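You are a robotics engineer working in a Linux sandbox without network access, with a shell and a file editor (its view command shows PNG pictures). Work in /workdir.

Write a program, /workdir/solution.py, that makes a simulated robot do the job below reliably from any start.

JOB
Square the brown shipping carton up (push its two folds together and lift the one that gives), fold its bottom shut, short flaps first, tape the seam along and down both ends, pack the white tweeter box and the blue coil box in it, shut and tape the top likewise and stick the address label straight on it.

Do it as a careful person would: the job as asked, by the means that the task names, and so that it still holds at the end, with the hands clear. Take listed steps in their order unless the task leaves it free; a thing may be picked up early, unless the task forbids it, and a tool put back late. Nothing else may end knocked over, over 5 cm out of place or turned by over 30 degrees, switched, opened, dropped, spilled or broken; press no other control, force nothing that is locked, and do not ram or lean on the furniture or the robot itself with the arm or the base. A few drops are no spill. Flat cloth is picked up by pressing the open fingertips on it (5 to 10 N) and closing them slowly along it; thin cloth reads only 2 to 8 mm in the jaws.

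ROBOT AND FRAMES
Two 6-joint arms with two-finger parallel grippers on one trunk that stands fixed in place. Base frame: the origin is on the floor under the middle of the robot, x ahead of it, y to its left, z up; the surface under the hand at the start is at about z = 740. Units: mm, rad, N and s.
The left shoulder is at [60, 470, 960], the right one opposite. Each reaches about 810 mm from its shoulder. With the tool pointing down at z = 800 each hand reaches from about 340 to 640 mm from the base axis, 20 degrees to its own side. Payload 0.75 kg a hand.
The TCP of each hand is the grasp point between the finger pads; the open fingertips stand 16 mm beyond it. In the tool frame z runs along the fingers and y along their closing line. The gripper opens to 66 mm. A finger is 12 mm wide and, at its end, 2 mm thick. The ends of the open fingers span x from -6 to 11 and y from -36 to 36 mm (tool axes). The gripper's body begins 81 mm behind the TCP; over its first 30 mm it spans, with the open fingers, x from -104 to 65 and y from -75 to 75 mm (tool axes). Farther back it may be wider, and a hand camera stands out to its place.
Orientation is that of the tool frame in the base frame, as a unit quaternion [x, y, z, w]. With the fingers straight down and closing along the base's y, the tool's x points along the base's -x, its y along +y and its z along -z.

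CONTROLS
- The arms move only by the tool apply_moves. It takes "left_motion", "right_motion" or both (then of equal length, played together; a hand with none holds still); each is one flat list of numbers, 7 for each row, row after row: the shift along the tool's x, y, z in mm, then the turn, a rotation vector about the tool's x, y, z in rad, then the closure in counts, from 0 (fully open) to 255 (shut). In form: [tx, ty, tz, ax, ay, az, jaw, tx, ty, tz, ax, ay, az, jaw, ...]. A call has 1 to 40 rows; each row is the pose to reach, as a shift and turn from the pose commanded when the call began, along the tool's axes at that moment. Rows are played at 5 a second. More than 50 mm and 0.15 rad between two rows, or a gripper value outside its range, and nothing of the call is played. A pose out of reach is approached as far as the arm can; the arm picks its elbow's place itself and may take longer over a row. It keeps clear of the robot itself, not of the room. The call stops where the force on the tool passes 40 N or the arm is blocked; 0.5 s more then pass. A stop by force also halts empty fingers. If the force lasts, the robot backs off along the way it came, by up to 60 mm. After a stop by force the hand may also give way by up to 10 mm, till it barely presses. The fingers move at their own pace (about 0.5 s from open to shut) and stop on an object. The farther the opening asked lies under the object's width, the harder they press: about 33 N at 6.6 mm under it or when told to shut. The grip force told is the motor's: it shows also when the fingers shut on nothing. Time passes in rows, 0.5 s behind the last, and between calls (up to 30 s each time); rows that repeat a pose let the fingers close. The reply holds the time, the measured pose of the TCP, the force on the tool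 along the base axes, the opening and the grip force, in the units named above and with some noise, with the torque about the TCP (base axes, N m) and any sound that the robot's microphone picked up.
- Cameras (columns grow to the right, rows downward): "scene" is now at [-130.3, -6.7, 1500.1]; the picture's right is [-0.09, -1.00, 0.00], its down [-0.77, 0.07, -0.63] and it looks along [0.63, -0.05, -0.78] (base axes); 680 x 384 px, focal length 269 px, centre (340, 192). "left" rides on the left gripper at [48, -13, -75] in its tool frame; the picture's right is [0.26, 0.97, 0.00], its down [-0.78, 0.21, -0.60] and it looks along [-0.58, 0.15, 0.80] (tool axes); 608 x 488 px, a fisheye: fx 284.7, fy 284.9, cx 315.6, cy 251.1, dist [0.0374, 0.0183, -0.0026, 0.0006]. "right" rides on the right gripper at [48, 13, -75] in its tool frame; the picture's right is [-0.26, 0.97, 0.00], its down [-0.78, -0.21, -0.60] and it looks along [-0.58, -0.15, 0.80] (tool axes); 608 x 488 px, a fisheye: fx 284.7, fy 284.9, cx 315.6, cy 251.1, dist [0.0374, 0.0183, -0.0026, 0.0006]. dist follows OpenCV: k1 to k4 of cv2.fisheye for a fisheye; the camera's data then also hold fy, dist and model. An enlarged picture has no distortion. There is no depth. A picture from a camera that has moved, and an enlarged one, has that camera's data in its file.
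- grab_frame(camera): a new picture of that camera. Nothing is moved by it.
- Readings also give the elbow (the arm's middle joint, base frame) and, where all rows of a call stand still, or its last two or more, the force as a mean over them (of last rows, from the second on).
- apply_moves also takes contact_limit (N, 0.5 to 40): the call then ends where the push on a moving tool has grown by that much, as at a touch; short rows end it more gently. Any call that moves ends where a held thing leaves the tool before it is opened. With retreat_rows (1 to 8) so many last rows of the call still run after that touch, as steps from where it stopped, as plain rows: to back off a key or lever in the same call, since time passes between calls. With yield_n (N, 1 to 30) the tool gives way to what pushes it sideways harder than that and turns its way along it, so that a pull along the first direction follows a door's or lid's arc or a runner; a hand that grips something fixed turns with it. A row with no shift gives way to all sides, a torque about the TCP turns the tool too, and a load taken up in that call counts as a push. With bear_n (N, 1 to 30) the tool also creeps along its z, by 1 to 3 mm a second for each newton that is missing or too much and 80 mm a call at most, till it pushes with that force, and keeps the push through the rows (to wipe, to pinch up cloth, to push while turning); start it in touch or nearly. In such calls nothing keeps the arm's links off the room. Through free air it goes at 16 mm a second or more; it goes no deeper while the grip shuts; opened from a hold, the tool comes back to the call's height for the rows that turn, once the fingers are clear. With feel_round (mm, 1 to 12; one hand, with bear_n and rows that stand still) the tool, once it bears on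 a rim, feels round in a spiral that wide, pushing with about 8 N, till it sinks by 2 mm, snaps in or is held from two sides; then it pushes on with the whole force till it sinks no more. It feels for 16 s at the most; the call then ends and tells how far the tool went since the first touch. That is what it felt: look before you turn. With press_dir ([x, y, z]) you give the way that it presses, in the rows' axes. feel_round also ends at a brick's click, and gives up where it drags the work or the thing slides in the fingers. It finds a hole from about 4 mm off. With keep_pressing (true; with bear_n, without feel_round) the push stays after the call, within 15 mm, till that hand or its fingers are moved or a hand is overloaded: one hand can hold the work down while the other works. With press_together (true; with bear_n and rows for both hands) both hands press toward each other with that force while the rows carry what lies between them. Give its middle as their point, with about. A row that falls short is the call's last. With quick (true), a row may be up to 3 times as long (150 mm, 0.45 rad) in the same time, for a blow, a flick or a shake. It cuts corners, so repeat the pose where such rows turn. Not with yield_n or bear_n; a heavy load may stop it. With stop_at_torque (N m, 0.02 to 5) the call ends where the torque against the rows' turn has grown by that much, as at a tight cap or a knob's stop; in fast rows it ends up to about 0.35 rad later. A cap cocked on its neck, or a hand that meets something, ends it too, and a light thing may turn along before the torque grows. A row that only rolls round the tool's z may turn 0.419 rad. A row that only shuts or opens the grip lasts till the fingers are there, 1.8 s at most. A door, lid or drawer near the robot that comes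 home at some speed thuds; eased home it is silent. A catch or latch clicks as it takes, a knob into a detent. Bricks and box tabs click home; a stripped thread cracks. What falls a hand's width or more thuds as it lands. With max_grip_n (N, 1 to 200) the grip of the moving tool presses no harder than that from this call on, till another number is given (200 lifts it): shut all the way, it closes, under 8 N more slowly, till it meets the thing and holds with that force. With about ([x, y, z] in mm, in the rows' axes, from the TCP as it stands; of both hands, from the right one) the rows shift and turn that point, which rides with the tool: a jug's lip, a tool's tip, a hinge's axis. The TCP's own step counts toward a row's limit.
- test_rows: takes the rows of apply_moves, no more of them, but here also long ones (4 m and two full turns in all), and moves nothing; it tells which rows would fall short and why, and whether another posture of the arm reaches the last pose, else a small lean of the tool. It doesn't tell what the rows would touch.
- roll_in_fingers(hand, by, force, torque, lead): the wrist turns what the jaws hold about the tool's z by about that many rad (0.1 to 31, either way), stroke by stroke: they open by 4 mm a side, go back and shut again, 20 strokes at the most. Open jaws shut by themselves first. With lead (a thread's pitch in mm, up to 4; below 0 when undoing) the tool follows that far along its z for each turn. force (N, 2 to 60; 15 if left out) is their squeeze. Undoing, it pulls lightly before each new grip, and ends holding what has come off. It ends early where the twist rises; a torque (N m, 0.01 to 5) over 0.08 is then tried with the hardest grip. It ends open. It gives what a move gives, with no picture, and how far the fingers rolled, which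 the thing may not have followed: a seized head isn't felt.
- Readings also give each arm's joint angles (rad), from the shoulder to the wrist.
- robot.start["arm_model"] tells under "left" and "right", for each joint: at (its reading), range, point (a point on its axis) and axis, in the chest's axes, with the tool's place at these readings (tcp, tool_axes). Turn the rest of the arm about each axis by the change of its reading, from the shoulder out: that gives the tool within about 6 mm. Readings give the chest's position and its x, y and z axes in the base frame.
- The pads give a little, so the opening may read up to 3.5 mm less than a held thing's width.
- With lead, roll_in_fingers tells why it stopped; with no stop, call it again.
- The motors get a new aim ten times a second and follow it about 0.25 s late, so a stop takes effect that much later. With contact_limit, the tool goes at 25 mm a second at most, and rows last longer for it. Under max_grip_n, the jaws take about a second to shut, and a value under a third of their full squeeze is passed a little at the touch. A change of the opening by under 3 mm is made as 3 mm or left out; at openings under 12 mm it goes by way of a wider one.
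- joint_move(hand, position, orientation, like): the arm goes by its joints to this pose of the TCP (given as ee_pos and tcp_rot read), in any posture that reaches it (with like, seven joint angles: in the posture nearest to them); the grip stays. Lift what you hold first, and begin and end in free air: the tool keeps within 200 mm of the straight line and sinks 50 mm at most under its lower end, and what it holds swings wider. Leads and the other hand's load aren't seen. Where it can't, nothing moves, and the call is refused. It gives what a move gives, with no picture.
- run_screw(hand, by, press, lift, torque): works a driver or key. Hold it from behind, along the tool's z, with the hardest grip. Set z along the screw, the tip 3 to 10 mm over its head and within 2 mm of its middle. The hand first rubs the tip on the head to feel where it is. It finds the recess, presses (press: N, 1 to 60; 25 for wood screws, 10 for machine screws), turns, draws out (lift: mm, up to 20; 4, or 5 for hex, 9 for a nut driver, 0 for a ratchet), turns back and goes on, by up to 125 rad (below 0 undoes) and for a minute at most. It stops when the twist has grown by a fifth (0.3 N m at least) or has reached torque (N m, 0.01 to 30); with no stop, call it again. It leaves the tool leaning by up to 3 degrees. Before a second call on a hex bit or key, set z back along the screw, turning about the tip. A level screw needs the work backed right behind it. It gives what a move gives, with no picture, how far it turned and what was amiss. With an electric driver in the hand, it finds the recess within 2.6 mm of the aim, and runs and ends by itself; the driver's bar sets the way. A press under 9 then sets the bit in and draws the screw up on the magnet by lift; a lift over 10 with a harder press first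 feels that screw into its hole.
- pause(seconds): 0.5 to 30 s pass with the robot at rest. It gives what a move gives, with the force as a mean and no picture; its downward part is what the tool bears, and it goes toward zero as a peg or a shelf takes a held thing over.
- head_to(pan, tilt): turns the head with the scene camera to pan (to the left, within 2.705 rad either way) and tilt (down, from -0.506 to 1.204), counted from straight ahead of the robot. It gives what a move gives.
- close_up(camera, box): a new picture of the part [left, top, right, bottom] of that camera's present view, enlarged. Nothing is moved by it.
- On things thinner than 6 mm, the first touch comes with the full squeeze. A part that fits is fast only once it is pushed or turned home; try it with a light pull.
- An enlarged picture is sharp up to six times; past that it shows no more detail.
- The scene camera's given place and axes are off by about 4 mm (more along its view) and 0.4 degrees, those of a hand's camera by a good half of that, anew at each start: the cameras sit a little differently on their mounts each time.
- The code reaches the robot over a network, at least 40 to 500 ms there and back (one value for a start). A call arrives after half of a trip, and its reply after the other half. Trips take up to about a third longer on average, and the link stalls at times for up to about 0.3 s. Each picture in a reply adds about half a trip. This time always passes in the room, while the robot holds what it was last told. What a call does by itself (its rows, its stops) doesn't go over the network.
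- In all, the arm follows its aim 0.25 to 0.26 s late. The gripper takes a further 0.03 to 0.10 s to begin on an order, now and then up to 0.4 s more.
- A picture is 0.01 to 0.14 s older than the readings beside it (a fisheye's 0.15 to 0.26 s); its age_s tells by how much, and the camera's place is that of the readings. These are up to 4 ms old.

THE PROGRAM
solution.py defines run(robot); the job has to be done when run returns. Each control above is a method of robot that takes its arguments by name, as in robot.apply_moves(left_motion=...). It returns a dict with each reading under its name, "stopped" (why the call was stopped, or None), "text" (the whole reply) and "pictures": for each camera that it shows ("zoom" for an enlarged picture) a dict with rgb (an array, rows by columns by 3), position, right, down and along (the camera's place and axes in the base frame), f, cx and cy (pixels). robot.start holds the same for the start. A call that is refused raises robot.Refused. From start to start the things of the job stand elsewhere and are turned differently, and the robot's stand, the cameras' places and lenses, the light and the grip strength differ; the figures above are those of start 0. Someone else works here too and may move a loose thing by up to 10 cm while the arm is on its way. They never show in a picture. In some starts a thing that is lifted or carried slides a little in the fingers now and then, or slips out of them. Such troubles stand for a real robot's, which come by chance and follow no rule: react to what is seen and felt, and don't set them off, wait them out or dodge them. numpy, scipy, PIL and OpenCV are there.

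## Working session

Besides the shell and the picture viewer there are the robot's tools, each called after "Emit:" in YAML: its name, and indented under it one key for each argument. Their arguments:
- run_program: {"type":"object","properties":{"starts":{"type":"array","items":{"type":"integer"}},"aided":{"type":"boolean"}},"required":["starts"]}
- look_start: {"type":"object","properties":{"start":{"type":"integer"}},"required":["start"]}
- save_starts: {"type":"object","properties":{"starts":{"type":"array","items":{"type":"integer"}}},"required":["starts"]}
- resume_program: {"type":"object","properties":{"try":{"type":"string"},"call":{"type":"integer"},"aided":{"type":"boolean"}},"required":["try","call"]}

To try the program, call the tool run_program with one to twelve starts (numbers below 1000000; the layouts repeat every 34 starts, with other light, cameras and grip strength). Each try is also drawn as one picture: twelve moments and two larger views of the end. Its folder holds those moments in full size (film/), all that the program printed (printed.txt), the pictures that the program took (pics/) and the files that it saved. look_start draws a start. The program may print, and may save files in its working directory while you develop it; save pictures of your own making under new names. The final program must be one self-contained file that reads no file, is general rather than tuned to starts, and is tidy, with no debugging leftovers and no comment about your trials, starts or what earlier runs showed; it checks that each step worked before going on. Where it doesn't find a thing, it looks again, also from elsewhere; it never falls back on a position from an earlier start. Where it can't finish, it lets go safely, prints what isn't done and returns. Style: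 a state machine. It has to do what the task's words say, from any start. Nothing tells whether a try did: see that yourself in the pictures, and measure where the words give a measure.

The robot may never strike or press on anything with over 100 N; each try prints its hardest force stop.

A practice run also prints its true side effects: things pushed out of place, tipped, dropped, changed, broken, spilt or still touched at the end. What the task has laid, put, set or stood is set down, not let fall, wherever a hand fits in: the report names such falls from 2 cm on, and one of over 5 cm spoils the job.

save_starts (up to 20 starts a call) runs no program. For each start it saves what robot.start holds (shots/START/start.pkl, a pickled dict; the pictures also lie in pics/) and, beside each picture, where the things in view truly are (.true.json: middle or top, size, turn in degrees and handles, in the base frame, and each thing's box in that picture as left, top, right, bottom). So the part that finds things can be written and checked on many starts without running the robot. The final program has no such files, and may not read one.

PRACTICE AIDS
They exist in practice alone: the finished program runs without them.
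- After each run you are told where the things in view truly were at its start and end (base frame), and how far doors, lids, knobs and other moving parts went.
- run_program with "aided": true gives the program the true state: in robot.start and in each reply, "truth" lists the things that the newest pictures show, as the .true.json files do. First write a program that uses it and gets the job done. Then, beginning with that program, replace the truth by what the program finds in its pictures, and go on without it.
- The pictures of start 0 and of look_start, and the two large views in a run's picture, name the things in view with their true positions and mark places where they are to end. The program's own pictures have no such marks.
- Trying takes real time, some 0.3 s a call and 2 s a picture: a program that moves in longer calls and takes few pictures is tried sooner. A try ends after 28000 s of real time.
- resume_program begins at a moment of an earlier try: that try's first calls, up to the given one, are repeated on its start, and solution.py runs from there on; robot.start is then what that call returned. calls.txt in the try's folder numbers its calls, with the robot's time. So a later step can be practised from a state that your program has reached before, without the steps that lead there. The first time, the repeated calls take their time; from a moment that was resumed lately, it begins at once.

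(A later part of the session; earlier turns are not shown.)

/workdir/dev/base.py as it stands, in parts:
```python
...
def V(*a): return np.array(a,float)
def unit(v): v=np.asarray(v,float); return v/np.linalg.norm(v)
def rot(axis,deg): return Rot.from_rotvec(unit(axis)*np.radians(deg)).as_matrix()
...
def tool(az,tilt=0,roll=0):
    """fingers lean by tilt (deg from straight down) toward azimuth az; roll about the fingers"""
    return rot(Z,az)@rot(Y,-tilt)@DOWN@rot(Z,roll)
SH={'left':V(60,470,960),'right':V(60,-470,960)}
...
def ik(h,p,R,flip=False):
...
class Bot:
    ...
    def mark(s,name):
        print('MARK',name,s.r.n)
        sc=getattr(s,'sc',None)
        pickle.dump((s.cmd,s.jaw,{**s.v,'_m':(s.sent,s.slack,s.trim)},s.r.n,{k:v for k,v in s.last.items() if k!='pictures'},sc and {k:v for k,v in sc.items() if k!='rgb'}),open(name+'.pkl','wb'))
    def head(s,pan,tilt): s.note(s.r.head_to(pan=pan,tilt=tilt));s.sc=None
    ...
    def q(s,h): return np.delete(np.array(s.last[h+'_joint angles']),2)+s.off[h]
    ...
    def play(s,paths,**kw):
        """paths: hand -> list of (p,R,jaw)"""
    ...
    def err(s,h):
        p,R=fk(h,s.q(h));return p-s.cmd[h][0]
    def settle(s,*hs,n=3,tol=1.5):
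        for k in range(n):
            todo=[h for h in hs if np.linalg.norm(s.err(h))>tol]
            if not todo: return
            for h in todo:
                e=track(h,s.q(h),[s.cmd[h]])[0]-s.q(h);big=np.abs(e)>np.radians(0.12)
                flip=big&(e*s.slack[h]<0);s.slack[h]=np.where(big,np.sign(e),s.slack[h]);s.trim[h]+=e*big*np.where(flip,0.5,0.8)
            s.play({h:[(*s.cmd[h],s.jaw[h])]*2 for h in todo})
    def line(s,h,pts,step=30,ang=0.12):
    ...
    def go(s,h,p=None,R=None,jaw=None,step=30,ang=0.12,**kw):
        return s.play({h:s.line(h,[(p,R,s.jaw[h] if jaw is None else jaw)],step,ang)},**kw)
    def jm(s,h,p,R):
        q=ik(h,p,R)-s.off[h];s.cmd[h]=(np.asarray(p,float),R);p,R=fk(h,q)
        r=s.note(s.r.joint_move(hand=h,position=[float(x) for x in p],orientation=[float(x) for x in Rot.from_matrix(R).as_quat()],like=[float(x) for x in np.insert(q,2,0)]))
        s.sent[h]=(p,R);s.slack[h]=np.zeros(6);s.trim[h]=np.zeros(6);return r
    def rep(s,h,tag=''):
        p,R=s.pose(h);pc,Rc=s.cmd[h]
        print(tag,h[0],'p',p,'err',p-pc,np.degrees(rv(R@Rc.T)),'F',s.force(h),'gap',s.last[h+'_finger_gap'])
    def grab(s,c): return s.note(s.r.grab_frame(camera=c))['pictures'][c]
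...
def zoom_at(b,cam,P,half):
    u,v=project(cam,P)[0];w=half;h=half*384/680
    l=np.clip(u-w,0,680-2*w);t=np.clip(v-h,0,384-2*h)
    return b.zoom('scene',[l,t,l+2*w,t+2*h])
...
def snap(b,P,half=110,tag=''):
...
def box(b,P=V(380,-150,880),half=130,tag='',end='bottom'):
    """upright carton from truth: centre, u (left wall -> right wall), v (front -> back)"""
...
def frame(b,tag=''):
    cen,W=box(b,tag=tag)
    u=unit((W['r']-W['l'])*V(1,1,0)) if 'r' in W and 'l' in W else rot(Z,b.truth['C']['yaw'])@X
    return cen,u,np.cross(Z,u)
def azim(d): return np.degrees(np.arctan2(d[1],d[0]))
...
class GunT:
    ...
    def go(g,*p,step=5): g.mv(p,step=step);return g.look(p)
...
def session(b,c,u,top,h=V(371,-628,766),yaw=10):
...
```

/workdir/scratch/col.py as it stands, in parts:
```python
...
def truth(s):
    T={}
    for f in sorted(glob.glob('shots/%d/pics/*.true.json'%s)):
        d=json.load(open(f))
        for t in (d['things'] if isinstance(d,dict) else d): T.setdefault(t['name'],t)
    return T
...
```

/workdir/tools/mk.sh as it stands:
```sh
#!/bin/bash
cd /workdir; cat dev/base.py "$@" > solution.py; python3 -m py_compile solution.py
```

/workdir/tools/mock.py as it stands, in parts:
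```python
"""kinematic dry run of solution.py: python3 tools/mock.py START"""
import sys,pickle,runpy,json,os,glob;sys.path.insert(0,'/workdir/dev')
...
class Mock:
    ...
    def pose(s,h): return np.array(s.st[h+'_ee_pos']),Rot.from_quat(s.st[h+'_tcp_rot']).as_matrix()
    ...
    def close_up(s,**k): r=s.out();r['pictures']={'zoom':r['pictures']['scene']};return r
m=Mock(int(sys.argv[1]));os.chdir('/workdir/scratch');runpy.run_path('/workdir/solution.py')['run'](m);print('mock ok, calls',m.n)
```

View /workdir/scratch/m.png

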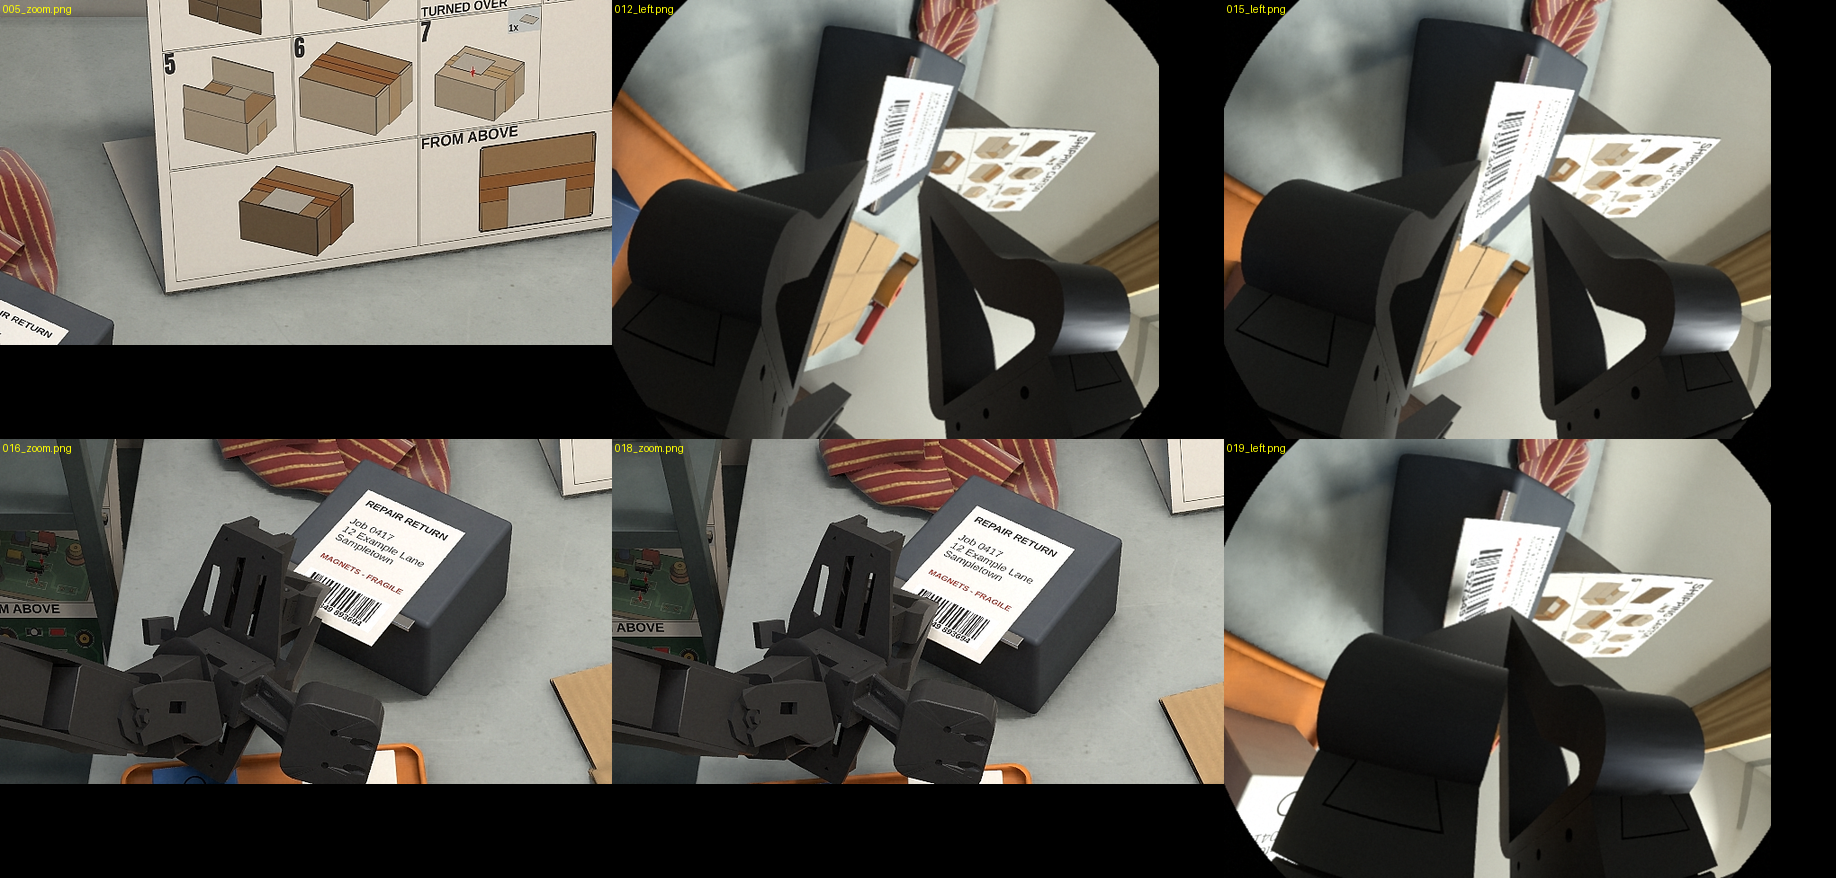

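```bash
cd /workdir
cat > dev/e46.py <<'EOF'
def run(robot):
    b=Bot(robot,'072_start27/packed');L,R='left','right';b.v['gs']=1
    for h in SH: b.trim[h]*=0
    def fr():
        c,u,v=frame(b);return (c,u,v) if u[1]<0 else (c,-u,-v)
    def short(sg,roll):
        c,u,v=fr();n=-sg*u;H=V(*c[:2],840.5)-n*110
        R0=tool(azim(-n),45,roll);side=-R0[:,0]
        R1=rot(np.cross(side,Z),15)@tool(azim(-n),0,roll)
        def P(a,z,Rr,j=255): return (H+n*a+Z*z+side*22-Rr[:,2]*16,Rr,j)
        b.go(R,V(*b.cmd[R][0][:2],1010))
        b.play({R:b.line(R,[P(-15,130,R0),P(-15,92,R0)])},max_grip_n=200);b.rep(R)
        for seq in ([P(-12,68,R0),P(5,52,R0)],[P(25,38,R0),P(37,22,R0)],[P(38,10,R1),P(38,0,R1),P(34,-14,R1)]):
            b.play({R:b.line(R,seq,step=6)});box(b)
        b.play({R:b.line(R,[P(38,10,R1),P(30,45,R1),P(15,45,R1,0),P(15,45,R1,0)],step=15)})
        c,u,v=fr();n=-sg*u;H=V(*c[:2],840.5)-n*110
        b.play({R:b.line(R,[P(15,20,R1,0),P(15,-30,R1,0)],step=8)});box(b)
        b.play({R:[P(12,-30,R1,255)]*8},max_grip_n=10);box(b);b.rep(R)
        b.play({R:b.line(R,[P(12,-30,R1,0),P(12,-30,R1,0),P(15,20,R1,0),P(15,110,R1,0)],step=15)});box(b)
    short(-1,90);short(1,-90);b.mark('shorts')
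    c,u,v=fr();C=V(*c[:2],844.5)
    RL=tool(azim(u),40,180);RR=tool(azim(-u),30,180)
    def PL(a,z,uu=-60,j=255): return (C+u*uu-v*(76-a)+Z*z-RL[:,2]*16,RL,j)
    def PR(a,z,uu=-55): return (C+u*uu+v*(76-a)+Z*z-RR[:,2]*16,RR,255)
    def both(seq,step=6): b.play({L:b.line(L,[PL(*s) for s in seq],step=step),R:b.line(R,[PR(*s) for s in seq],step=step)})
    b.jm(L,PL(-30,150,-100)[0],RL)
    b.play({R:b.line(R,[PR(-30,130)])},max_grip_n=200)
    both([(-30,100),(-30,58)],15)
    both([(-8,58),(12,56),(29,50),(42,38),(50,20),(52,6),(52,-2)]);box(b)
    b.go(R,PR(52,-2,30)[0],step=10)
    b.play({L:b.line(L,[PL(52,5),PL(64,6,-70,128),PL(76,6,-80,0),PL(76,6,-80,0),PL(76,-4,-80,0)],step=6)});box(b);b.rep(L)
    b.go(R,PR(52,100,60)[0],step=15);c,u,v=fr();b.mark('held')
    session(b,c,u,846);c,u,v=fr();snap(b,c,70);b.mark('half')
EOF
tools/mk.sh dev/e46.py
```

```text
(no output)
```

Emit:
resume_program:
  try: "072_start27"
  call: 376
  aided: true

```text
start 27: the program crashed; ended at 1057 s after 77 calls; force stops 5, the hardest at 47 N; side effects: ship tray was pushed out of place; picture: runs/075_start27/film.png
truly, at the start (base frame, mm): brown shipping carton middle [383.0, -249.0, 742.0], turned -73.0 degrees; white tweeter box middle [339.0, 22.0, 769.0], turned 93.0 degrees; brown shipping carton inside top [340.0, -262.0, 818.0], turned -73.0 degrees; blue coil box middle [330.0, 111.0, 765.0], turned 97.0 degrees; address label middle [507.0, 14.0, 815.0], turned -123.0 degrees; orange parts tray middle [335.0, 66.0, 746.0], turned 95.0 degrees; label feeder middle [529.0, -1.0, 777.0], turned -123.0 degrees; brown shipping carton back wall middle [427.0, -392.0, 751.0], turned to 178.0 degrees (shut 90.0, open 0.0); brown shipping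 carton back top flap middle [512.0, -365.0, 751.0], turned to 0.0 degrees (shut 90.0, open 0.0); brown shipping carton back bottom flap middle [343.0, -418.0, 751.0], turned to 0.0 degrees (shut 90.0, open 0.0); brown shipping carton left top flap middle [453.0, -190.0, 748.0], turned to 0.0 degrees (shut 90.0, open 0.0); brown shipping carton left wall middle [372.0, -215.0, 748.0], turned to 2.0 degrees (shut 90.0, open 0.0); brown shipping carton front top flap middle [467.0, -222.0, 742.0], turned to 0.0 degrees (shut 90.0, open 0.0); brown shipping carton front bottom flap middle [298.0, -275.0, 742.0], turned to 0.0 degrees (shut 90.0, open 0.0); red tape gun middle [460.0, -595.0, 769.0], turned 10.0 degrees; brown shipping carton left bottom flap middle [291.0, -241.0, 748.0], turned to 0.0 degrees (shut 90.0, open 0.0)
truly, at the end (base frame, mm): brown shipping carton middle [372.0, -646.0, 793.0], turned 134.0 degrees; white tweeter box middle [433.0, -593.0, 769.0], turned 109.0 degrees; brown shipping carton inside top [427.0, -592.0, 748.0], turned 134.0 degrees; blue coil box middle [389.0, -509.0, 772.0], turned 143.0 degrees; address label middle [507.0, 14.0, 815.0], turned -123.0 degrees; orange parts tray middle [337.0, 6.0, 746.0], turned 94.0 degrees; label feeder middle [529.0, -1.0, 777.0], turned -123.0 degrees; brown shipping carton back top flap middle [483.0, -537.0, 881.0], turned to -3.0 degrees (shut 90.0, open 0.0); brown shipping carton front top flap middle [371.0, -646.0, 881.0], turned to -1.3 degrees (shut 90.0, open 0.0); red tape gun middle [431.0, -557.0, 886.0], turned -92.0 degrees; brown shipping carton right top flap middle [364.0, -528.0, 870.0], turned to 35.6 degrees (shut 90.0, open 0.0)
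truly, parts that move: brown shipping carton back wall turns from 90 (shut) to 0 (open) degrees: 178 at the start, 90 to 178 on the way, 90.1 at the end; brown shipping carton back top flap turns from 90 (shut) to 0 (open) degrees: 0 at the start, -3 to 4.2 on the way, -3 at the end; brown shipping carton back bottom flap turns from 90 (shut) to 0 (open) degrees: 0 at the start, 0 to 90.3 on the way, 90 at the end; brown shipping carton left top flap turns from 90 (shut) to 0 (open) degrees: 0 at the start, -1 to 135.1 on the way, 101.7 at the end; brown shipping carton left wall turns from 90 (shut) to 0 (open) degrees: 2 at the start, 2 to 90 on the way, 89.9 at the end; brown shipping carton front top flap turns from 90 (shut) to 0 (open) degrees: 0 at the start, -2.1 to 4 on the way, -1.3 at the end; brown shipping carton front bottom flap turns from 90 (shut) to 0 (open) degrees: 0 at the start, 0 to 90.1 on the way, 90 at the end; brown shipping carton left bottom flap turns from 90 (shut) to 0 (open) degrees: 0 at the start, 0 to 90 on the way, 89.7 at the end
 bb=90 fb=90 lb=90 lt=125 rb=93 rt=51 
BOX  [ 323.5 -219.   792. ] yaw 87.0 tilt 90 th [87.6] bb=90 fb=90 lb=90 lt=134 rb=93 rt=51 
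 r p [ 336.  -312.9  821.3] err [-1.1 -1.5 -4.6] [-0.4  0.5  0.1] F [5.5 2.7 0.1] gap 39.8
BOX  [ 323.  -220.5  792. ] yaw 87.0 tilt 90 th [87.6] bb=90 fb=90 lb=90 lt=75 rb=93 rt=51 
MARK shorts 410
BOX  [ 323.  -220.5  792. ] yaw 87.0 tilt 90 th [87.6] bb=90 fb=90 lb=90 lt=75 rb=93 rt=51 
STOP stopped in row 10 (left hand): the force on the tool passed its limit at 40 N (the reading
BOX  [ 317.5 -235.   792. ] yaw 84.0 tilt 90 th [88.5] bb=90 bt=2 fb=90 ft=3 lb=90 lt=75 rb=93 rt=51 
STOP stopped in row 10 (right hand): the force on the tool passed its limit at 40 N (the readin
STOP stopped in row 9 (left hand): the force on the tool passed its limit at 40 N (the readings
BOX  [ 291. -255.  792.] yaw 69.0 tilt 90 th [89.9] bb=90 bt=4 fb=90 ft=4 lb=90 lt=75 rb=93 rt=51 
 l p [ 229.6 -162.6  898. ] err [0. 0. 0.] [0. 0. 0.] F [ 0.1 -0.1  0.3] gap 0.0
BOX  [ 289.5 -255.5  792. ] yaw 68.0 tilt 90 th [89.9] bb=90 fb=90 ft=4 lb=90 lt=75 rb=93 rt=51 
MARK held 421
(-20, 30, 22) rol [-21.   1.  31.] ln 22 sd 0 in [ 33. -38. 257.] [90, 90]  
(112, -3, 22) rol [95.  6.  5.] ln 26 sd 1 in [ 26. -27. 261.] [89, 89]  
(112, 0, 72) rol [164.  20. -78.] ln 52 sd 5 in [  9. -21. 263.] [] [276.0, -390.0, 748.0] 
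STOP stopped in row 5 (right hand): the force on the tool passed its limit at 47 N (the reading
(112, -45, 72) rol [159.  23. -76.] ln 54 sd 5 in [  9.  -8. 263.] [] [276.0, -390.0, 748.0] 
STOP stopped in row 19 (right hand): the force on the tool passed its limit at 40 N (the readin
BOX  None yaw 134.0 tilt 90 th [] bt=-3 rt=36 
Traceback (most recent call last):
  File "solution.py", line 309, in run
    session(b,c,u,846);c,u,v=fr();snap(b,c,70);b.mark('half')
                                  ~~~~^^^^^^^^
  File "solution.py", line 165, in snap
    z=zoom_at(b,c,P,half);T=b.truth
  File "solution.py", line 154, in zoom_at
    u,v=project(cam,P)[0];w=half;h=half*384/680
        ~~~~~~~^^^^^^^
  File "solution.py", line 138, in project
    d=np.atleast_2d(P)-c['position'];x,y,z=d@c['right'],d@c['down'],d@c['along']
      ~~~~~~~~~~~~~~~~^~~~~~~~~~~~~~
TypeError: unsupported operand type(s) for -: 'NoneType' and 'float'
```

```bash
cd /workdir; head -14 runs/075_start27/printed.txt
```

```text
BOX  [ 323.5 -243.   792. ] yaw 86.0 tilt 90 th [87.6] bb=90 fb=90 lb=90 rb=94 
 r p [ 352.9 -132.1  938.9] err [-0.2 -1.1 -4.9] [-0.9  0.5  0.3] F [3.3 1.9 6.7] gap 0.0
BOX  [ 323.5 -243.   792. ] yaw 86.0 tilt 90 th [87.6] bb=90 fb=90 lb=90 rb=94 rt=5 
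BOX  [ 324.  -227.5  792. ] yaw 87.0 tilt 90 th [87.6] bb=90 fb=90 lb=90 rb=94 rt=70 
BOX  [ 324.  -227.5  792. ] yaw 87.0 tilt 90 th [87.6] bb=90 fb=90 lb=90 rb=94 rt=110 
BOX  [ 324.  -228.5  792. ] yaw 87.0 tilt 90 th [87.6] bb=90 fb=90 lb=90 rb=94 rt=56 
BOX  [ 326.  -203.   809.5] yaw 87.0 tilt 90 th [87.6] bb=90 fb=90 lb=90 rb=94 rt=56 
BOX  [ 326.  -209.5  800. ] yaw 87.0 tilt 90 th [87.6] bb=90 fb=90 lb=90 rb=94 rt=40 
 r p [ 346.5 -115.2  851.6] err [ 0.3 16.6 25.7] [ 3.7 -1.9  0.7] F [-10.8  -3.9  33.1] gap 38.6
BOX  [ 324. -212.  792.] yaw 86.0 tilt 90 th [87.6] bb=90 fb=90 lb=90 rb=94 rt=46 
BOX  [ 324. -212.  792.] yaw 86.0 tilt 90 th [87.6] bb=90 fb=90 lb=90 rb=94 rt=46 
 r p [ 338.3 -325.7  940.5] err [-0.5  1.1 -3.3] [-0.2  0.6  0. ] F [2.3 4.  5.9] gap 0.0
BOX  [ 324.  -212.5  792. ] yaw 86.0 tilt 90 th [87.6] bb=90 fb=90 lb=90 lt=16 rb=94 rt=46 
BOX  [ 326.  -211.5  792. ] yaw 87.0 tilt 90 th [87.6] bb=90 fb=90 lb=90 lt=63 rb=93 rt=49 
```

View /workdir/runs/075_start27/film.png

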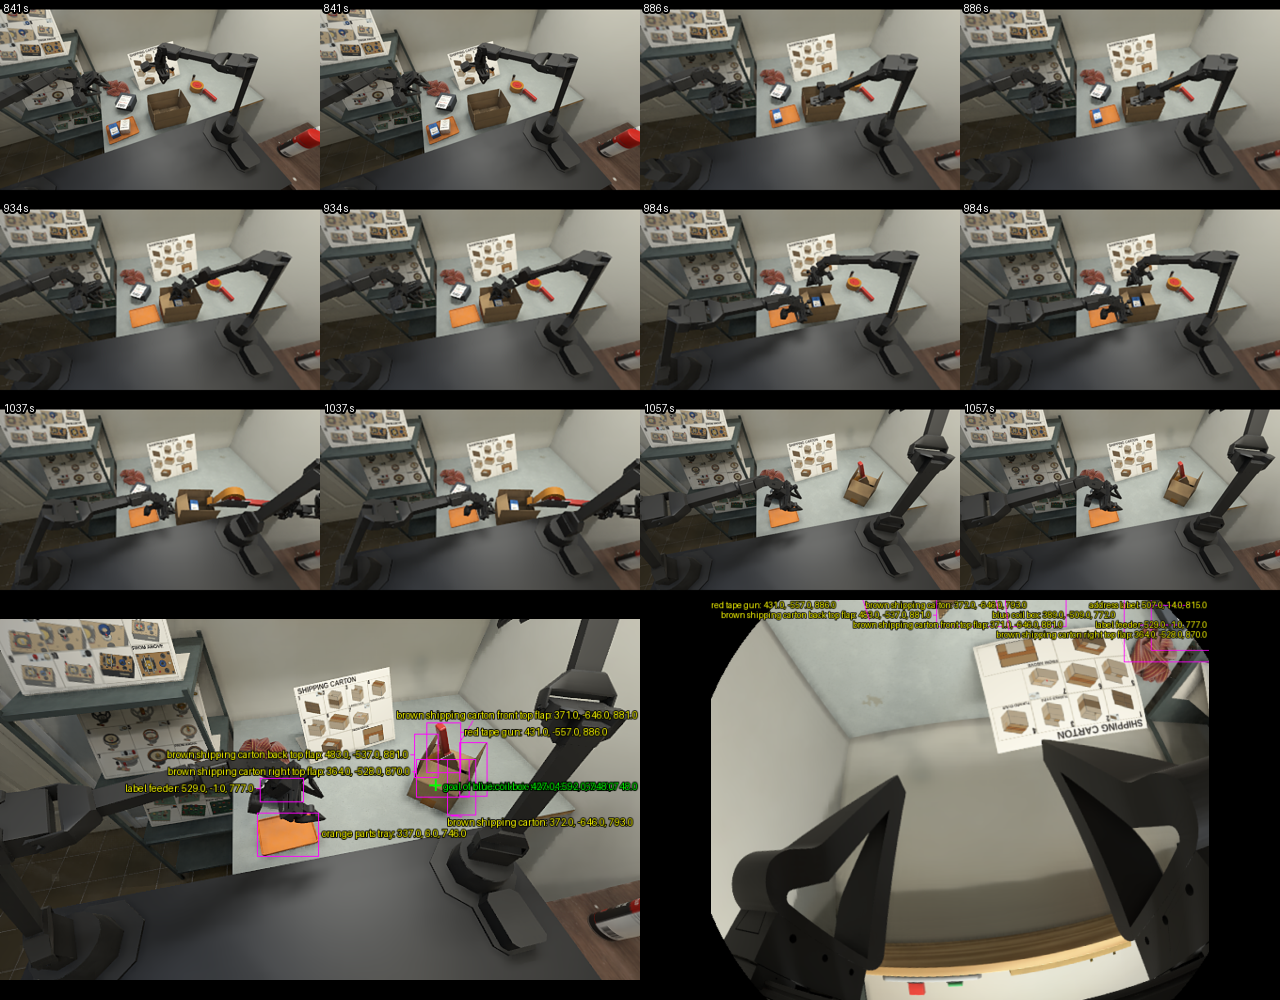

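```bash
cd /workdir
cut -c1-170 runs/031_start27/printed.txt | head -24
cat > dev/e47.py <<'EOF'
def run(robot):
    b=Bot(robot,'072_start27/packed');L,R='left','right';b.v['gs']=1
    for h in SH: b.trim[h]*=0
    def fr():
        c,u,v=frame(b);return (c,u,v) if u[1]<0 else (c,-u,-v)
    c,u,v=fr();HZ=840.5
    def P(h,a,z,j,gap=66):
        n=u if h==L else -u;tl=28 if h==L else 12
        Rr=tool(azim(n),tl,90 if h==L else -90);side=unit(-Rr[:,0]*V(1,1,0));Rr=rot(np.cross(side,Z),12)@Rr
        s=np.sign(Rr[:,1]@n)
        return (V(*c[:2],HZ)-n*110+n*a+Z*z+side*15-Rr@V(0,s*gap/2,16),Rr,j)
    def both(seq,step=8,**kw):
        r=b.play({h:b.line(h,[P(h,*s) for s in seq],step=step) for h in (L,R)},**kw)
        print(seq[-1],b.err(L),b.err(R),b.last['left_finger_gap'],b.last['right_finger_gap'],end=' ');box(b)
        if r['stopped']: raise SystemExit
    print([(-P(h,0,0,0)[1][:,0]).round(1) for h in SH])
    b.go(R,V(*b.cmd[R][0][:2],1020))
    for h in (L,R): b.jm(h,*P(h,-25,130,0)[:2])
    both([(-25,110,0),(-16,56,0)],15,max_grip_n=200);b.settle(L,R)
    arc=lambda t,r=54:(r*np.sin(np.radians(t))-2*np.cos(np.radians(t)),r*np.cos(np.radians(t))+2*np.sin(np.radians(t)),0)
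    both([arc(t) for t in (0,15,30,45)]);both([arc(t) for t in (60,75,90)]);both([arc(t) for t in (105,120,130)]);snap(b,c,70)
    for g in (30,20,12):
        j=255*(1-g/66);both([(g-4,-36,j,g)]*5)
    snap(b,c,70)
    both([(42,-30,0)]*3+[(50,10,0),(45,100,0)],15);snap(b,c,70);b.mark('shorts')
EOF
tools/mk.sh dev/e47.py
```

```text
BOX  [ 373.5 -205.   866. ] yaw -94.0 tilt 90 th [87.4] bb=-4 lb=83 rb=80 
BOX  [ 373.5 -205.   866. ] yaw -94.0 tilt 90 th [87.4] bb=-4 lb=125 rb=80 
BOX 10 [ 374.5 -198.   866. ] yaw -93.0 tilt 90 th [87.2] bb=-4 lb=134 rb=80 
 r p [ 397.2 -111.4  898.1] err [-0.3 -3.1 -2.9] [-0.4  0.3 -0.2] F [-6.7 -9.2  1.9] gap 39.1
2.4
BOX  [ 374.5 -200.5  866. ] yaw -93.0 tilt 90 th [87.4] bb=-4 lb=96 rb=80 
BOX  [ 374.5 -200.   866. ] yaw -93.0 tilt 90 th [87.4] bb=-4 lb=122 rb=80 
BOX 18 [ 375.5 -206.5  866. ] yaw -92.0 tilt 90 th [87.2] bb=-4 lb=154 rb=80 
 r p [ 396.1 -110.1  898.3] err [-1.4 -1.8 -2.7] [-0.4  0.4 -0.2] F [-4.8 -4.9  2.8] gap 22.3
4.3
BOX  [ 375.5 -205.5  866. ] yaw -92.0 tilt 90 th [87.3] bb=-4 lb=104 rb=80 
BOX  [ 375.5 -205.5  866. ] yaw -92.0 tilt 90 th [87.3] bb=-4 lb=104 rb=80 
BOX  [ 376.  -205.5  866. ] yaw -92.0 tilt 90 th [87.4] bb=-4 lb=90 rb=118 
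BOX 33 [ 372.5 -189.   866. ] yaw -90.0 tilt 90 th [89.8] bb=-4 lb=90 rb=172 
 r p [ 391.4 -303.5  901.4] err [1.1 0.5 0.4] [ 0.   0.2 -0.2] F [6.2 3.2 7.6] gap 6.1
33.2
BOX  [ 369.5 -199.   866. ] yaw -92.0 tilt 90 th [89.7] bb=-4 lb=90 rb=98 
MARK s4 138
```

Emit:
resume_program:
  try: "072_start27"
  call: 376
  aided: true

```text
start 27: the program ran to its end; ended at 933 s after 4 calls; force stops 0; side effects: ship tray was pushed out of place; picture: runs/076_start27/film.png
truly, at the start (base frame, mm): brown shipping carton middle [383.0, -249.0, 742.0], turned -73.0 degrees; white tweeter box middle [339.0, 22.0, 769.0], turned 93.0 degrees; brown shipping carton inside top [340.0, -262.0, 818.0], turned -73.0 degrees; blue coil box middle [330.0, 111.0, 765.0], turned 97.0 degrees; address label middle [507.0, 14.0, 815.0], turned -123.0 degrees; orange parts tray middle [335.0, 66.0, 746.0], turned 95.0 degrees; label feeder middle [529.0, -1.0, 777.0], turned -123.0 degrees; brown shipping carton back wall middle [427.0, -392.0, 751.0], turned to 178.0 degrees (shut 90.0, open 0.0); brown shipping carton back top flap middle [512.0, -365.0, 751.0], turned to 0.0 degrees (shut 90.0, open 0.0); brown shipping carton back bottom flap middle [343.0, -418.0, 751.0], turned to 0.0 degrees (shut 90.0, open 0.0); brown shipping carton left top flap middle [453.0, -190.0, 748.0], turned to 0.0 degrees (shut 90.0, open 0.0); brown shipping carton left wall middle [372.0, -215.0, 748.0], turned to 2.0 degrees (shut 90.0, open 0.0); brown shipping carton front top flap middle [467.0, -222.0, 742.0], turned to 0.0 degrees (shut 90.0, open 0.0); brown shipping carton front bottom flap middle [298.0, -275.0, 742.0], turned to 0.0 degrees (shut 90.0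, open 0.0); red tape gun middle [460.0, -595.0, 769.0], turned 10.0 degrees; brown shipping carton left bottom flap middle [291.0, -241.0, 748.0], turned to 0.0 degrees (shut 90.0, open 0.0)
truly, at the end (base frame, mm): brown shipping carton middle [247.0, -241.0, 792.0], turned 86.0 degrees; white tweeter box middle [345.0, -245.0, 768.0], turned 86.0 degrees; blue coil box middle [346.0, -243.0, 812.0], turned 86.0 degrees; address label middle [507.0, 14.0, 815.0], turned -123.0 degrees; brown shipping carton right top flap middle [331.0, -133.0, 877.0], turned to 1.3 degrees (shut 90.0, open 0.0); brown shipping carton left top flap middle [316.0, -356.0, 877.0], turned to -1.0 degrees (shut 90.0, open 0.0); brown shipping carton right wall middle [331.0, -132.0, 792.0], turned to 87.6 degrees (shut 90.0, open 0.0); brown shipping carton left wall middle [316.0, -355.0, 792.0], turned to 87.6 degrees (shut 90.0, open 0.0); brown shipping carton front top flap middle [246.0, -241.0, 881.0], turned to -0.4 degrees (shut 90.0, open 0.0); brown shipping carton back top flap middle [401.0, -245.0, 881.0], turned to -0.5 degrees (shut 90.0, open 0.0); orange parts tray middle [336.0, 1.0, 746.0], turned 95.0 degrees; brown shipping carton right bottom flap middle [330.0, -170.0, 748.0], turned to 94.0 degrees (shut 90.0, open 0.0); brown shipping carton left bottom flap middle [317.0, -317.0, 746.0], turned to 89.8 degrees (shut 90.0, open 0.0); brown shipping carton back wall middle [400.0, -245.0, 792.0], turned to 92.4 degrees (shut 90.0, open 0.0); brown shipping carton front bottom flap middle [285.0, -244.0, 742.0], turned to 90.1 degrees (shut 90.0, open 0.0); brown shipping carton back bottom flap middle [362.0, -243.0, 742.0], turned to 90.1 degrees (shut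 90.0, open 0.0)
truly, parts that move: brown shipping carton back wall turns from 90 (shut) to 0 (open) degrees: 178 at the start, 92.4 to 178 on the way, 92.4 at the end; brown shipping carton back top flap turns from 90 (shut) to 0 (open) degrees: 0 at the start, -0.5 to 0 on the way, -0.5 at the end; brown shipping carton back bottom flap turns from 90 (shut) to 0 (open) degrees: 0 at the start, 0 to 90.1 on the way, 90.1 at the end; brown shipping carton left top flap turns from 90 (shut) to 0 (open) degrees: 0 at the start, -1 to 0 on the way, -1 at the end; brown shipping carton left wall turns from 90 (shut) to 0 (open) degrees: 2 at the start, 2 to 87.6 on the way, 87.6 at the end; brown shipping carton front top flap turns from 90 (shut) to 0 (open) degrees: 0 at the start, -0.4 to 0 on the way, -0.4 at the end; brown shipping carton front bottom flap turns from 90 (shut) to 0 (open) degrees: 0 at the start, 0 to 90.1 on the way, 90.1 at the end; brown shipping carton left bottom flap turns from 90 (shut) to 0 (open) degrees: 0 at the start, 0 to 89.8 on the way, 89.8 at the end
BOX  [ 323.5 -243.   792. ] yaw 86.0 tilt 90 th [87.6] bb=90 fb=90 lb=90 rb=94 
[array([-1. ,  0.1,  0.2]), array([-1. ,  0.1,  0.2])]
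WARN r min [   3.  -12.  123.   14.   67. -177.] max [   5.   -6.  130.   15.   80. -176.] step 3
```

```bash
cd /workdir; python3 - <<'EOF'
s=open('tools/mock.py').read()
s=s.replace("m=Mock(int(sys.argv[1]));","""m=Mock(int(sys.argv[1]))
if len(sys.argv)>2:
    last=pickle.load(open('/workdir/runs/'+sys.argv[2]+'.pkl','rb'))[4];m.st.update(last);m.start=dict(m.st)
""")
open('tools/mock.py','w').write(s)
EOF
sed -i "s/90 if h==L else -90);side/-90 if h==L else 90);side/" dev/e47.py; tools/mk.sh dev/e47.py; python3 tools/mock.py 27 072_start27/packed | grep -v BOX | tail -4
```

```text
SNAP  bb=90 fb=90 lb=90 lw=88 rb=94 rw=88 th=88 C ([247, -241, 792], 86, 90) I None
SNAP  bb=90 fb=90 lb=90 lw=88 rb=94 rw=88 th=88 C ([247, -241, 792], 86, 90) I None
MARK shorts 402
mock ok, calls 26
```

Emit:
resume_program:
  try: "072_start27"
  call: 376
  aided: true

```text
start 27: the program ran to its end; ended at 949 s after 22 calls; force stops 0; side effects: ship tray was pushed out of place; ship carton right is still touched; ship carton left is still touched; ship carton left top is still touched; ship carton right top is still touched; picture: runs/077_start27/film.png
truly, at the start (base frame, mm): brown shipping carton middle [383.0, -249.0, 742.0], turned -73.0 degrees; white tweeter box middle [339.0, 22.0, 769.0], turned 93.0 degrees; brown shipping carton inside top [340.0, -262.0, 818.0], turned -73.0 degrees; blue coil box middle [330.0, 111.0, 765.0], turned 97.0 degrees; address label middle [507.0, 14.0, 815.0], turned -123.0 degrees; orange parts tray middle [335.0, 66.0, 746.0], turned 95.0 degrees; label feeder middle [529.0, -1.0, 777.0], turned -123.0 degrees; brown shipping carton back wall middle [427.0, -392.0, 751.0], turned to 178.0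 degrees (shut 90.0, open 0.0); brown shipping carton back top flap middle [512.0, -365.0, 751.0], turned to 0.0 degrees (shut 90.0, open 0.0); brown shipping carton back bottom flap middle [343.0, -418.0, 751.0], turned to 0.0 degrees (shut 90.0, open 0.0); brown shipping carton left top flap middle [453.0, -190.0, 748.0], turned to 0.0 degrees (shut 90.0, open 0.0); brown shipping carton left wall middle [372.0, -215.0, 748.0], turned to 2.0 degrees (shut 90.0, open 0.0); brown shipping carton front top flap middle [467.0, -222.0, 742.0], turned to 0.0 degrees (shut 90.0, open 0.0); brown shipping carton front bottom flap middle [298.0, -275.0, 742.0], turned to 0.0 degrees (shut 90.0, open 0.0); red tape gun middle [460.0, -595.0, 769.0], turned 10.0 degrees; brown shipping carton left bottom flap middle [291.0, -241.0, 748.0], turned to 0.0 degrees (shut 90.0, open 0.0)
truly, at the end (base frame, mm): brown shipping carton middle [246.0, -234.0, 795.0], turned 85.0 degrees; white tweeter box middle [345.0, -240.0, 771.0], turned 84.0 degrees; brown shipping carton inside top [323.0, -242.0, 751.0], turned 85.0 degrees; blue coil box middle [346.0, -237.0, 815.0], turned 84.0 degrees; address label middle [507.0, 14.0, 815.0], turned -123.0 degrees; brown shipping carton left top flap middle [313.0, -343.0, 808.0], turned to 171.6 degrees (shut 90.0, open 0.0); brown shipping carton right top flap middle [332.0, -138.0, 803.0], turned to 160.9 degrees (shut 90.0, open 0.0); brown shipping carton right wall middle [333.0, -126.0, 792.0], turned to 87.6 degrees (shut 90.0, open 0.0); brown shipping carton left wall middle [313.0, -349.0, 799.0], turned to 87.6 degrees (shut 90.0, open 0.0); brown shipping carton right bottom flap middle [331.0, -166.0, 749.0], turned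 to 94.0 degrees (shut 90.0, open 0.0); brown shipping carton left bottom flap middle [315.0, -312.0, 751.0], turned to 89.8 degrees (shut 90.0, open 0.0); brown shipping carton back wall middle [400.0, -242.0, 795.0], turned to 92.4 degrees (shut 90.0, open 0.0); brown shipping carton back bottom flap middle [362.0, -240.0, 745.0], turned to 90.1 degrees (shut 90.0, open 0.0); brown shipping carton front bottom flap middle [284.0, -239.0, 745.0], turned to 90.1 degrees (shut 90.0, open 0.0); brown shipping carton back top flap middle [400.0, -239.0, 884.0], turned to -0.5 degrees (shut 90.0, open 0.0); orange parts tray middle [336.0, 1.0, 746.0], turned 95.0 degrees
truly, parts that move: brown shipping carton back wall turns from 90 (shut) to 0 (open) degrees: 178 at the start, 92.4 to 178 on the way, 92.4 at the end; brown shipping carton back top flap turns from 90 (shut) to 0 (open) degrees: 0 at the start, -0.5 to 0 on the way, -0.5 at the end; brown shipping carton back bottom flap turns from 90 (shut) to 0 (open) degrees: 0 at the start, 0 to 90.1 on the way, 90.1 at the end; brown shipping carton left top flap turns from 90 (shut) to 0 (open) degrees: 0 at the start, -1 to 171.6 on the way, 171.6 at the end; brown shipping carton left wall turns from 90 (shut) to 0 (open) degrees: 2 at the start, 2 to 87.6 on the way, 87.6 at the end; brown shipping carton front top flap turns from 90 (shut) to 0 (open) degrees: 0 at the start, -0.4 to 0 on the way, -0.4 at the end; brown shipping carton front bottom flap turns from 90 (shut) to 0 (open) degrees: 0 at the start, 0 to 90.1 on the way, 90.1 at the end; brown shipping carton left bottom flap turns from 90 (shut) to 0 (open) degrees: 0 at the start, 0 to 89.8 on the way, 89.8 at the end
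BOX  [ 323.5 -243.   792. ] yaw 86.0 tilt 90 th [87.6] bb=90 fb=90 lb=90 rb=94 
[array([ 1. , -0.1,  0.2]), array([ 1. , -0.1,  0.2])]
(-16, 56, 0) [ -0.1   2.6 -13.3] [-1.1 -1.4 -4. ] 65.8 66.0 BOX  [ 323.5 -243.   792. ] yaw 86.0 tilt 90 th [87.6] bb=90 lb=90 rb=94 
(np.float64(36.76955262170047), np.float64(39.59797974644666), 0) [2.9 2.2 3.1] [-0.4 -2.5  0.7] 65.5 65.5 BOX  [ 324.  -243.5  792. ] yaw 87.0 tilt 90 th [87.6] bb=90 fb=90 lb=90 lt=44 rb=94 rt=44 
(np.float64(54.0), np.float64(2.000000000000003), 0) [ 4.9 -2.2 14.8] [2.  0.  3.6] 66.0 65.6 BOX  [ 326.  -245.5  792. ] yaw 86.0 tilt 90 th [87.6] bb=90 fb=90 lb=90 lt=85 rb=94 rt=75 
(np.float64(42.65197514779789), np.float64(-33.178442036835165), 0) [ 1.2 -4.6 11.4] [2.4 4.1 3.8] 66.0 66.0 BOX  [ 326. -246.  792.] yaw 86.0 tilt 90 th [87.6] bb=90 fb=90 lb=90 lt=121 rb=94 rt=117 
SNAP  bb=90 fb=90 lb=90 lt=121 lw=88 rb=94 rt=117 rw=88 th=88 C ([249, -244, 792], 86, 90) I None
(26, -36, 139.0909090909091, 30) [3.6 0.9 2.4] [ 2.2 -0.1  1.5] 30.9 31.3 BOX  [ 326.  -244.5  792. ] yaw 86.0 tilt 90 th [87.6] bb=90 fb=90 lb=90 lt=141 rb=94 rt=146 
(16, -36, 177.72727272727275, 20) [ 3.7  2.2 -2.8] [-0.2  2.8 -0.7] 22.6 20.2 BOX  [ 324.  -241.5  793. ] yaw 86.0 tilt 90 th [87.6] bb=90 fb=90 lb=90 lt=155 rb=94 rt=158 
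STOP stopped in row 2 (right hand): the held thing left the tool; the commanded pose is now the
(8, -36, 208.63636363636363, 12) [0. 0. 0.] [0. 0. 0.] 19.6 10.9 BOX  [ 323. -238.  795.] yaw 85.0 tilt 90 th [87.6] bb=90 fb=90 lb=90 lt=172 rb=94 rt=161
```

```bash
cd /workdir
cat > dev/e48.py <<'EOF'
def run(robot):
    b=Bot(robot);L,R='left','right'
    def e(tag,h=L): print(tag,b.err(h),np.round(np.degrees(b.q(h)-ik(h,*b.cmd[h])),2).tolist(),b.slack[h])
    Rr=tool(-90,28,-90);p=V(330,-110,960)
    def cyc():
        b.go(L,p,step=15);e('down');b.go(L,p-Z*50,step=8);e('down');b.go(L,p,step=8);e('up');b.go(L,p-Z*50,step=4);e('down');b.go(L,p-Z*50+Y*60,step=8);e('in');b.go(L,p-Z*50,step=8);e('out');b.go(L,p+Z*50);e('up')
    b.go(R,V(330,-600,1100));b.go(L,V(330,0,1000),Rr);b.go(L,p+Z*50);e('start');cyc()
    b.go(L,V(330,100,1100));r=b.jm(L,p+Z*50,Rr);e('jm');print(r['text'][:200].replace('\n','|'));cyc()
    b.go(L,V(330,200,1000));b.head(0,0.85);c=b.grab('scene')
    def look(tag,P=None):
        b.truth={};zoom_at(b,c,b.pose(L)[0] if P is None else P,57);t=b.truth.get('address label');print(tag,t and [v for k,v in t.items() if k!='name'],b.pose(L)[0],b.last['left_finger_gap'])
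    lc=V(507,14,815);az=-33;d=rot(Z,az)@X;Rr=tool(az,58,90)
    p=lc-d*(57-14)-Rr[:,2]*16
    b.play({L:b.line(L,[(p-d*20+Z*110,Rr,140),(p-d*24+Z*12,Rr)],step=20)});b.settle(L);e('pre');b.grab(L)
    b.go(L,p,step=4);e('at');b.grab(L);look('at')
    b.play({L:[(p,Rr,255)]*6});look('shut');b.grab(L)
    b.go(L,p-d*5+Z*20,step=4);look('up20');b.rep(L)
    b.go(L,p-d*10+Z*60,step=6);look('up60');b.rep(L)
    b.go(L,p-d*30+Z*140,step=10);look('up140');b.grab(L);b.mark('label')
EOF
tools/mk.sh dev/e48.py; python3 tools/mock.py 27 | tail -1
```

```text
mock ok, calls 40
```

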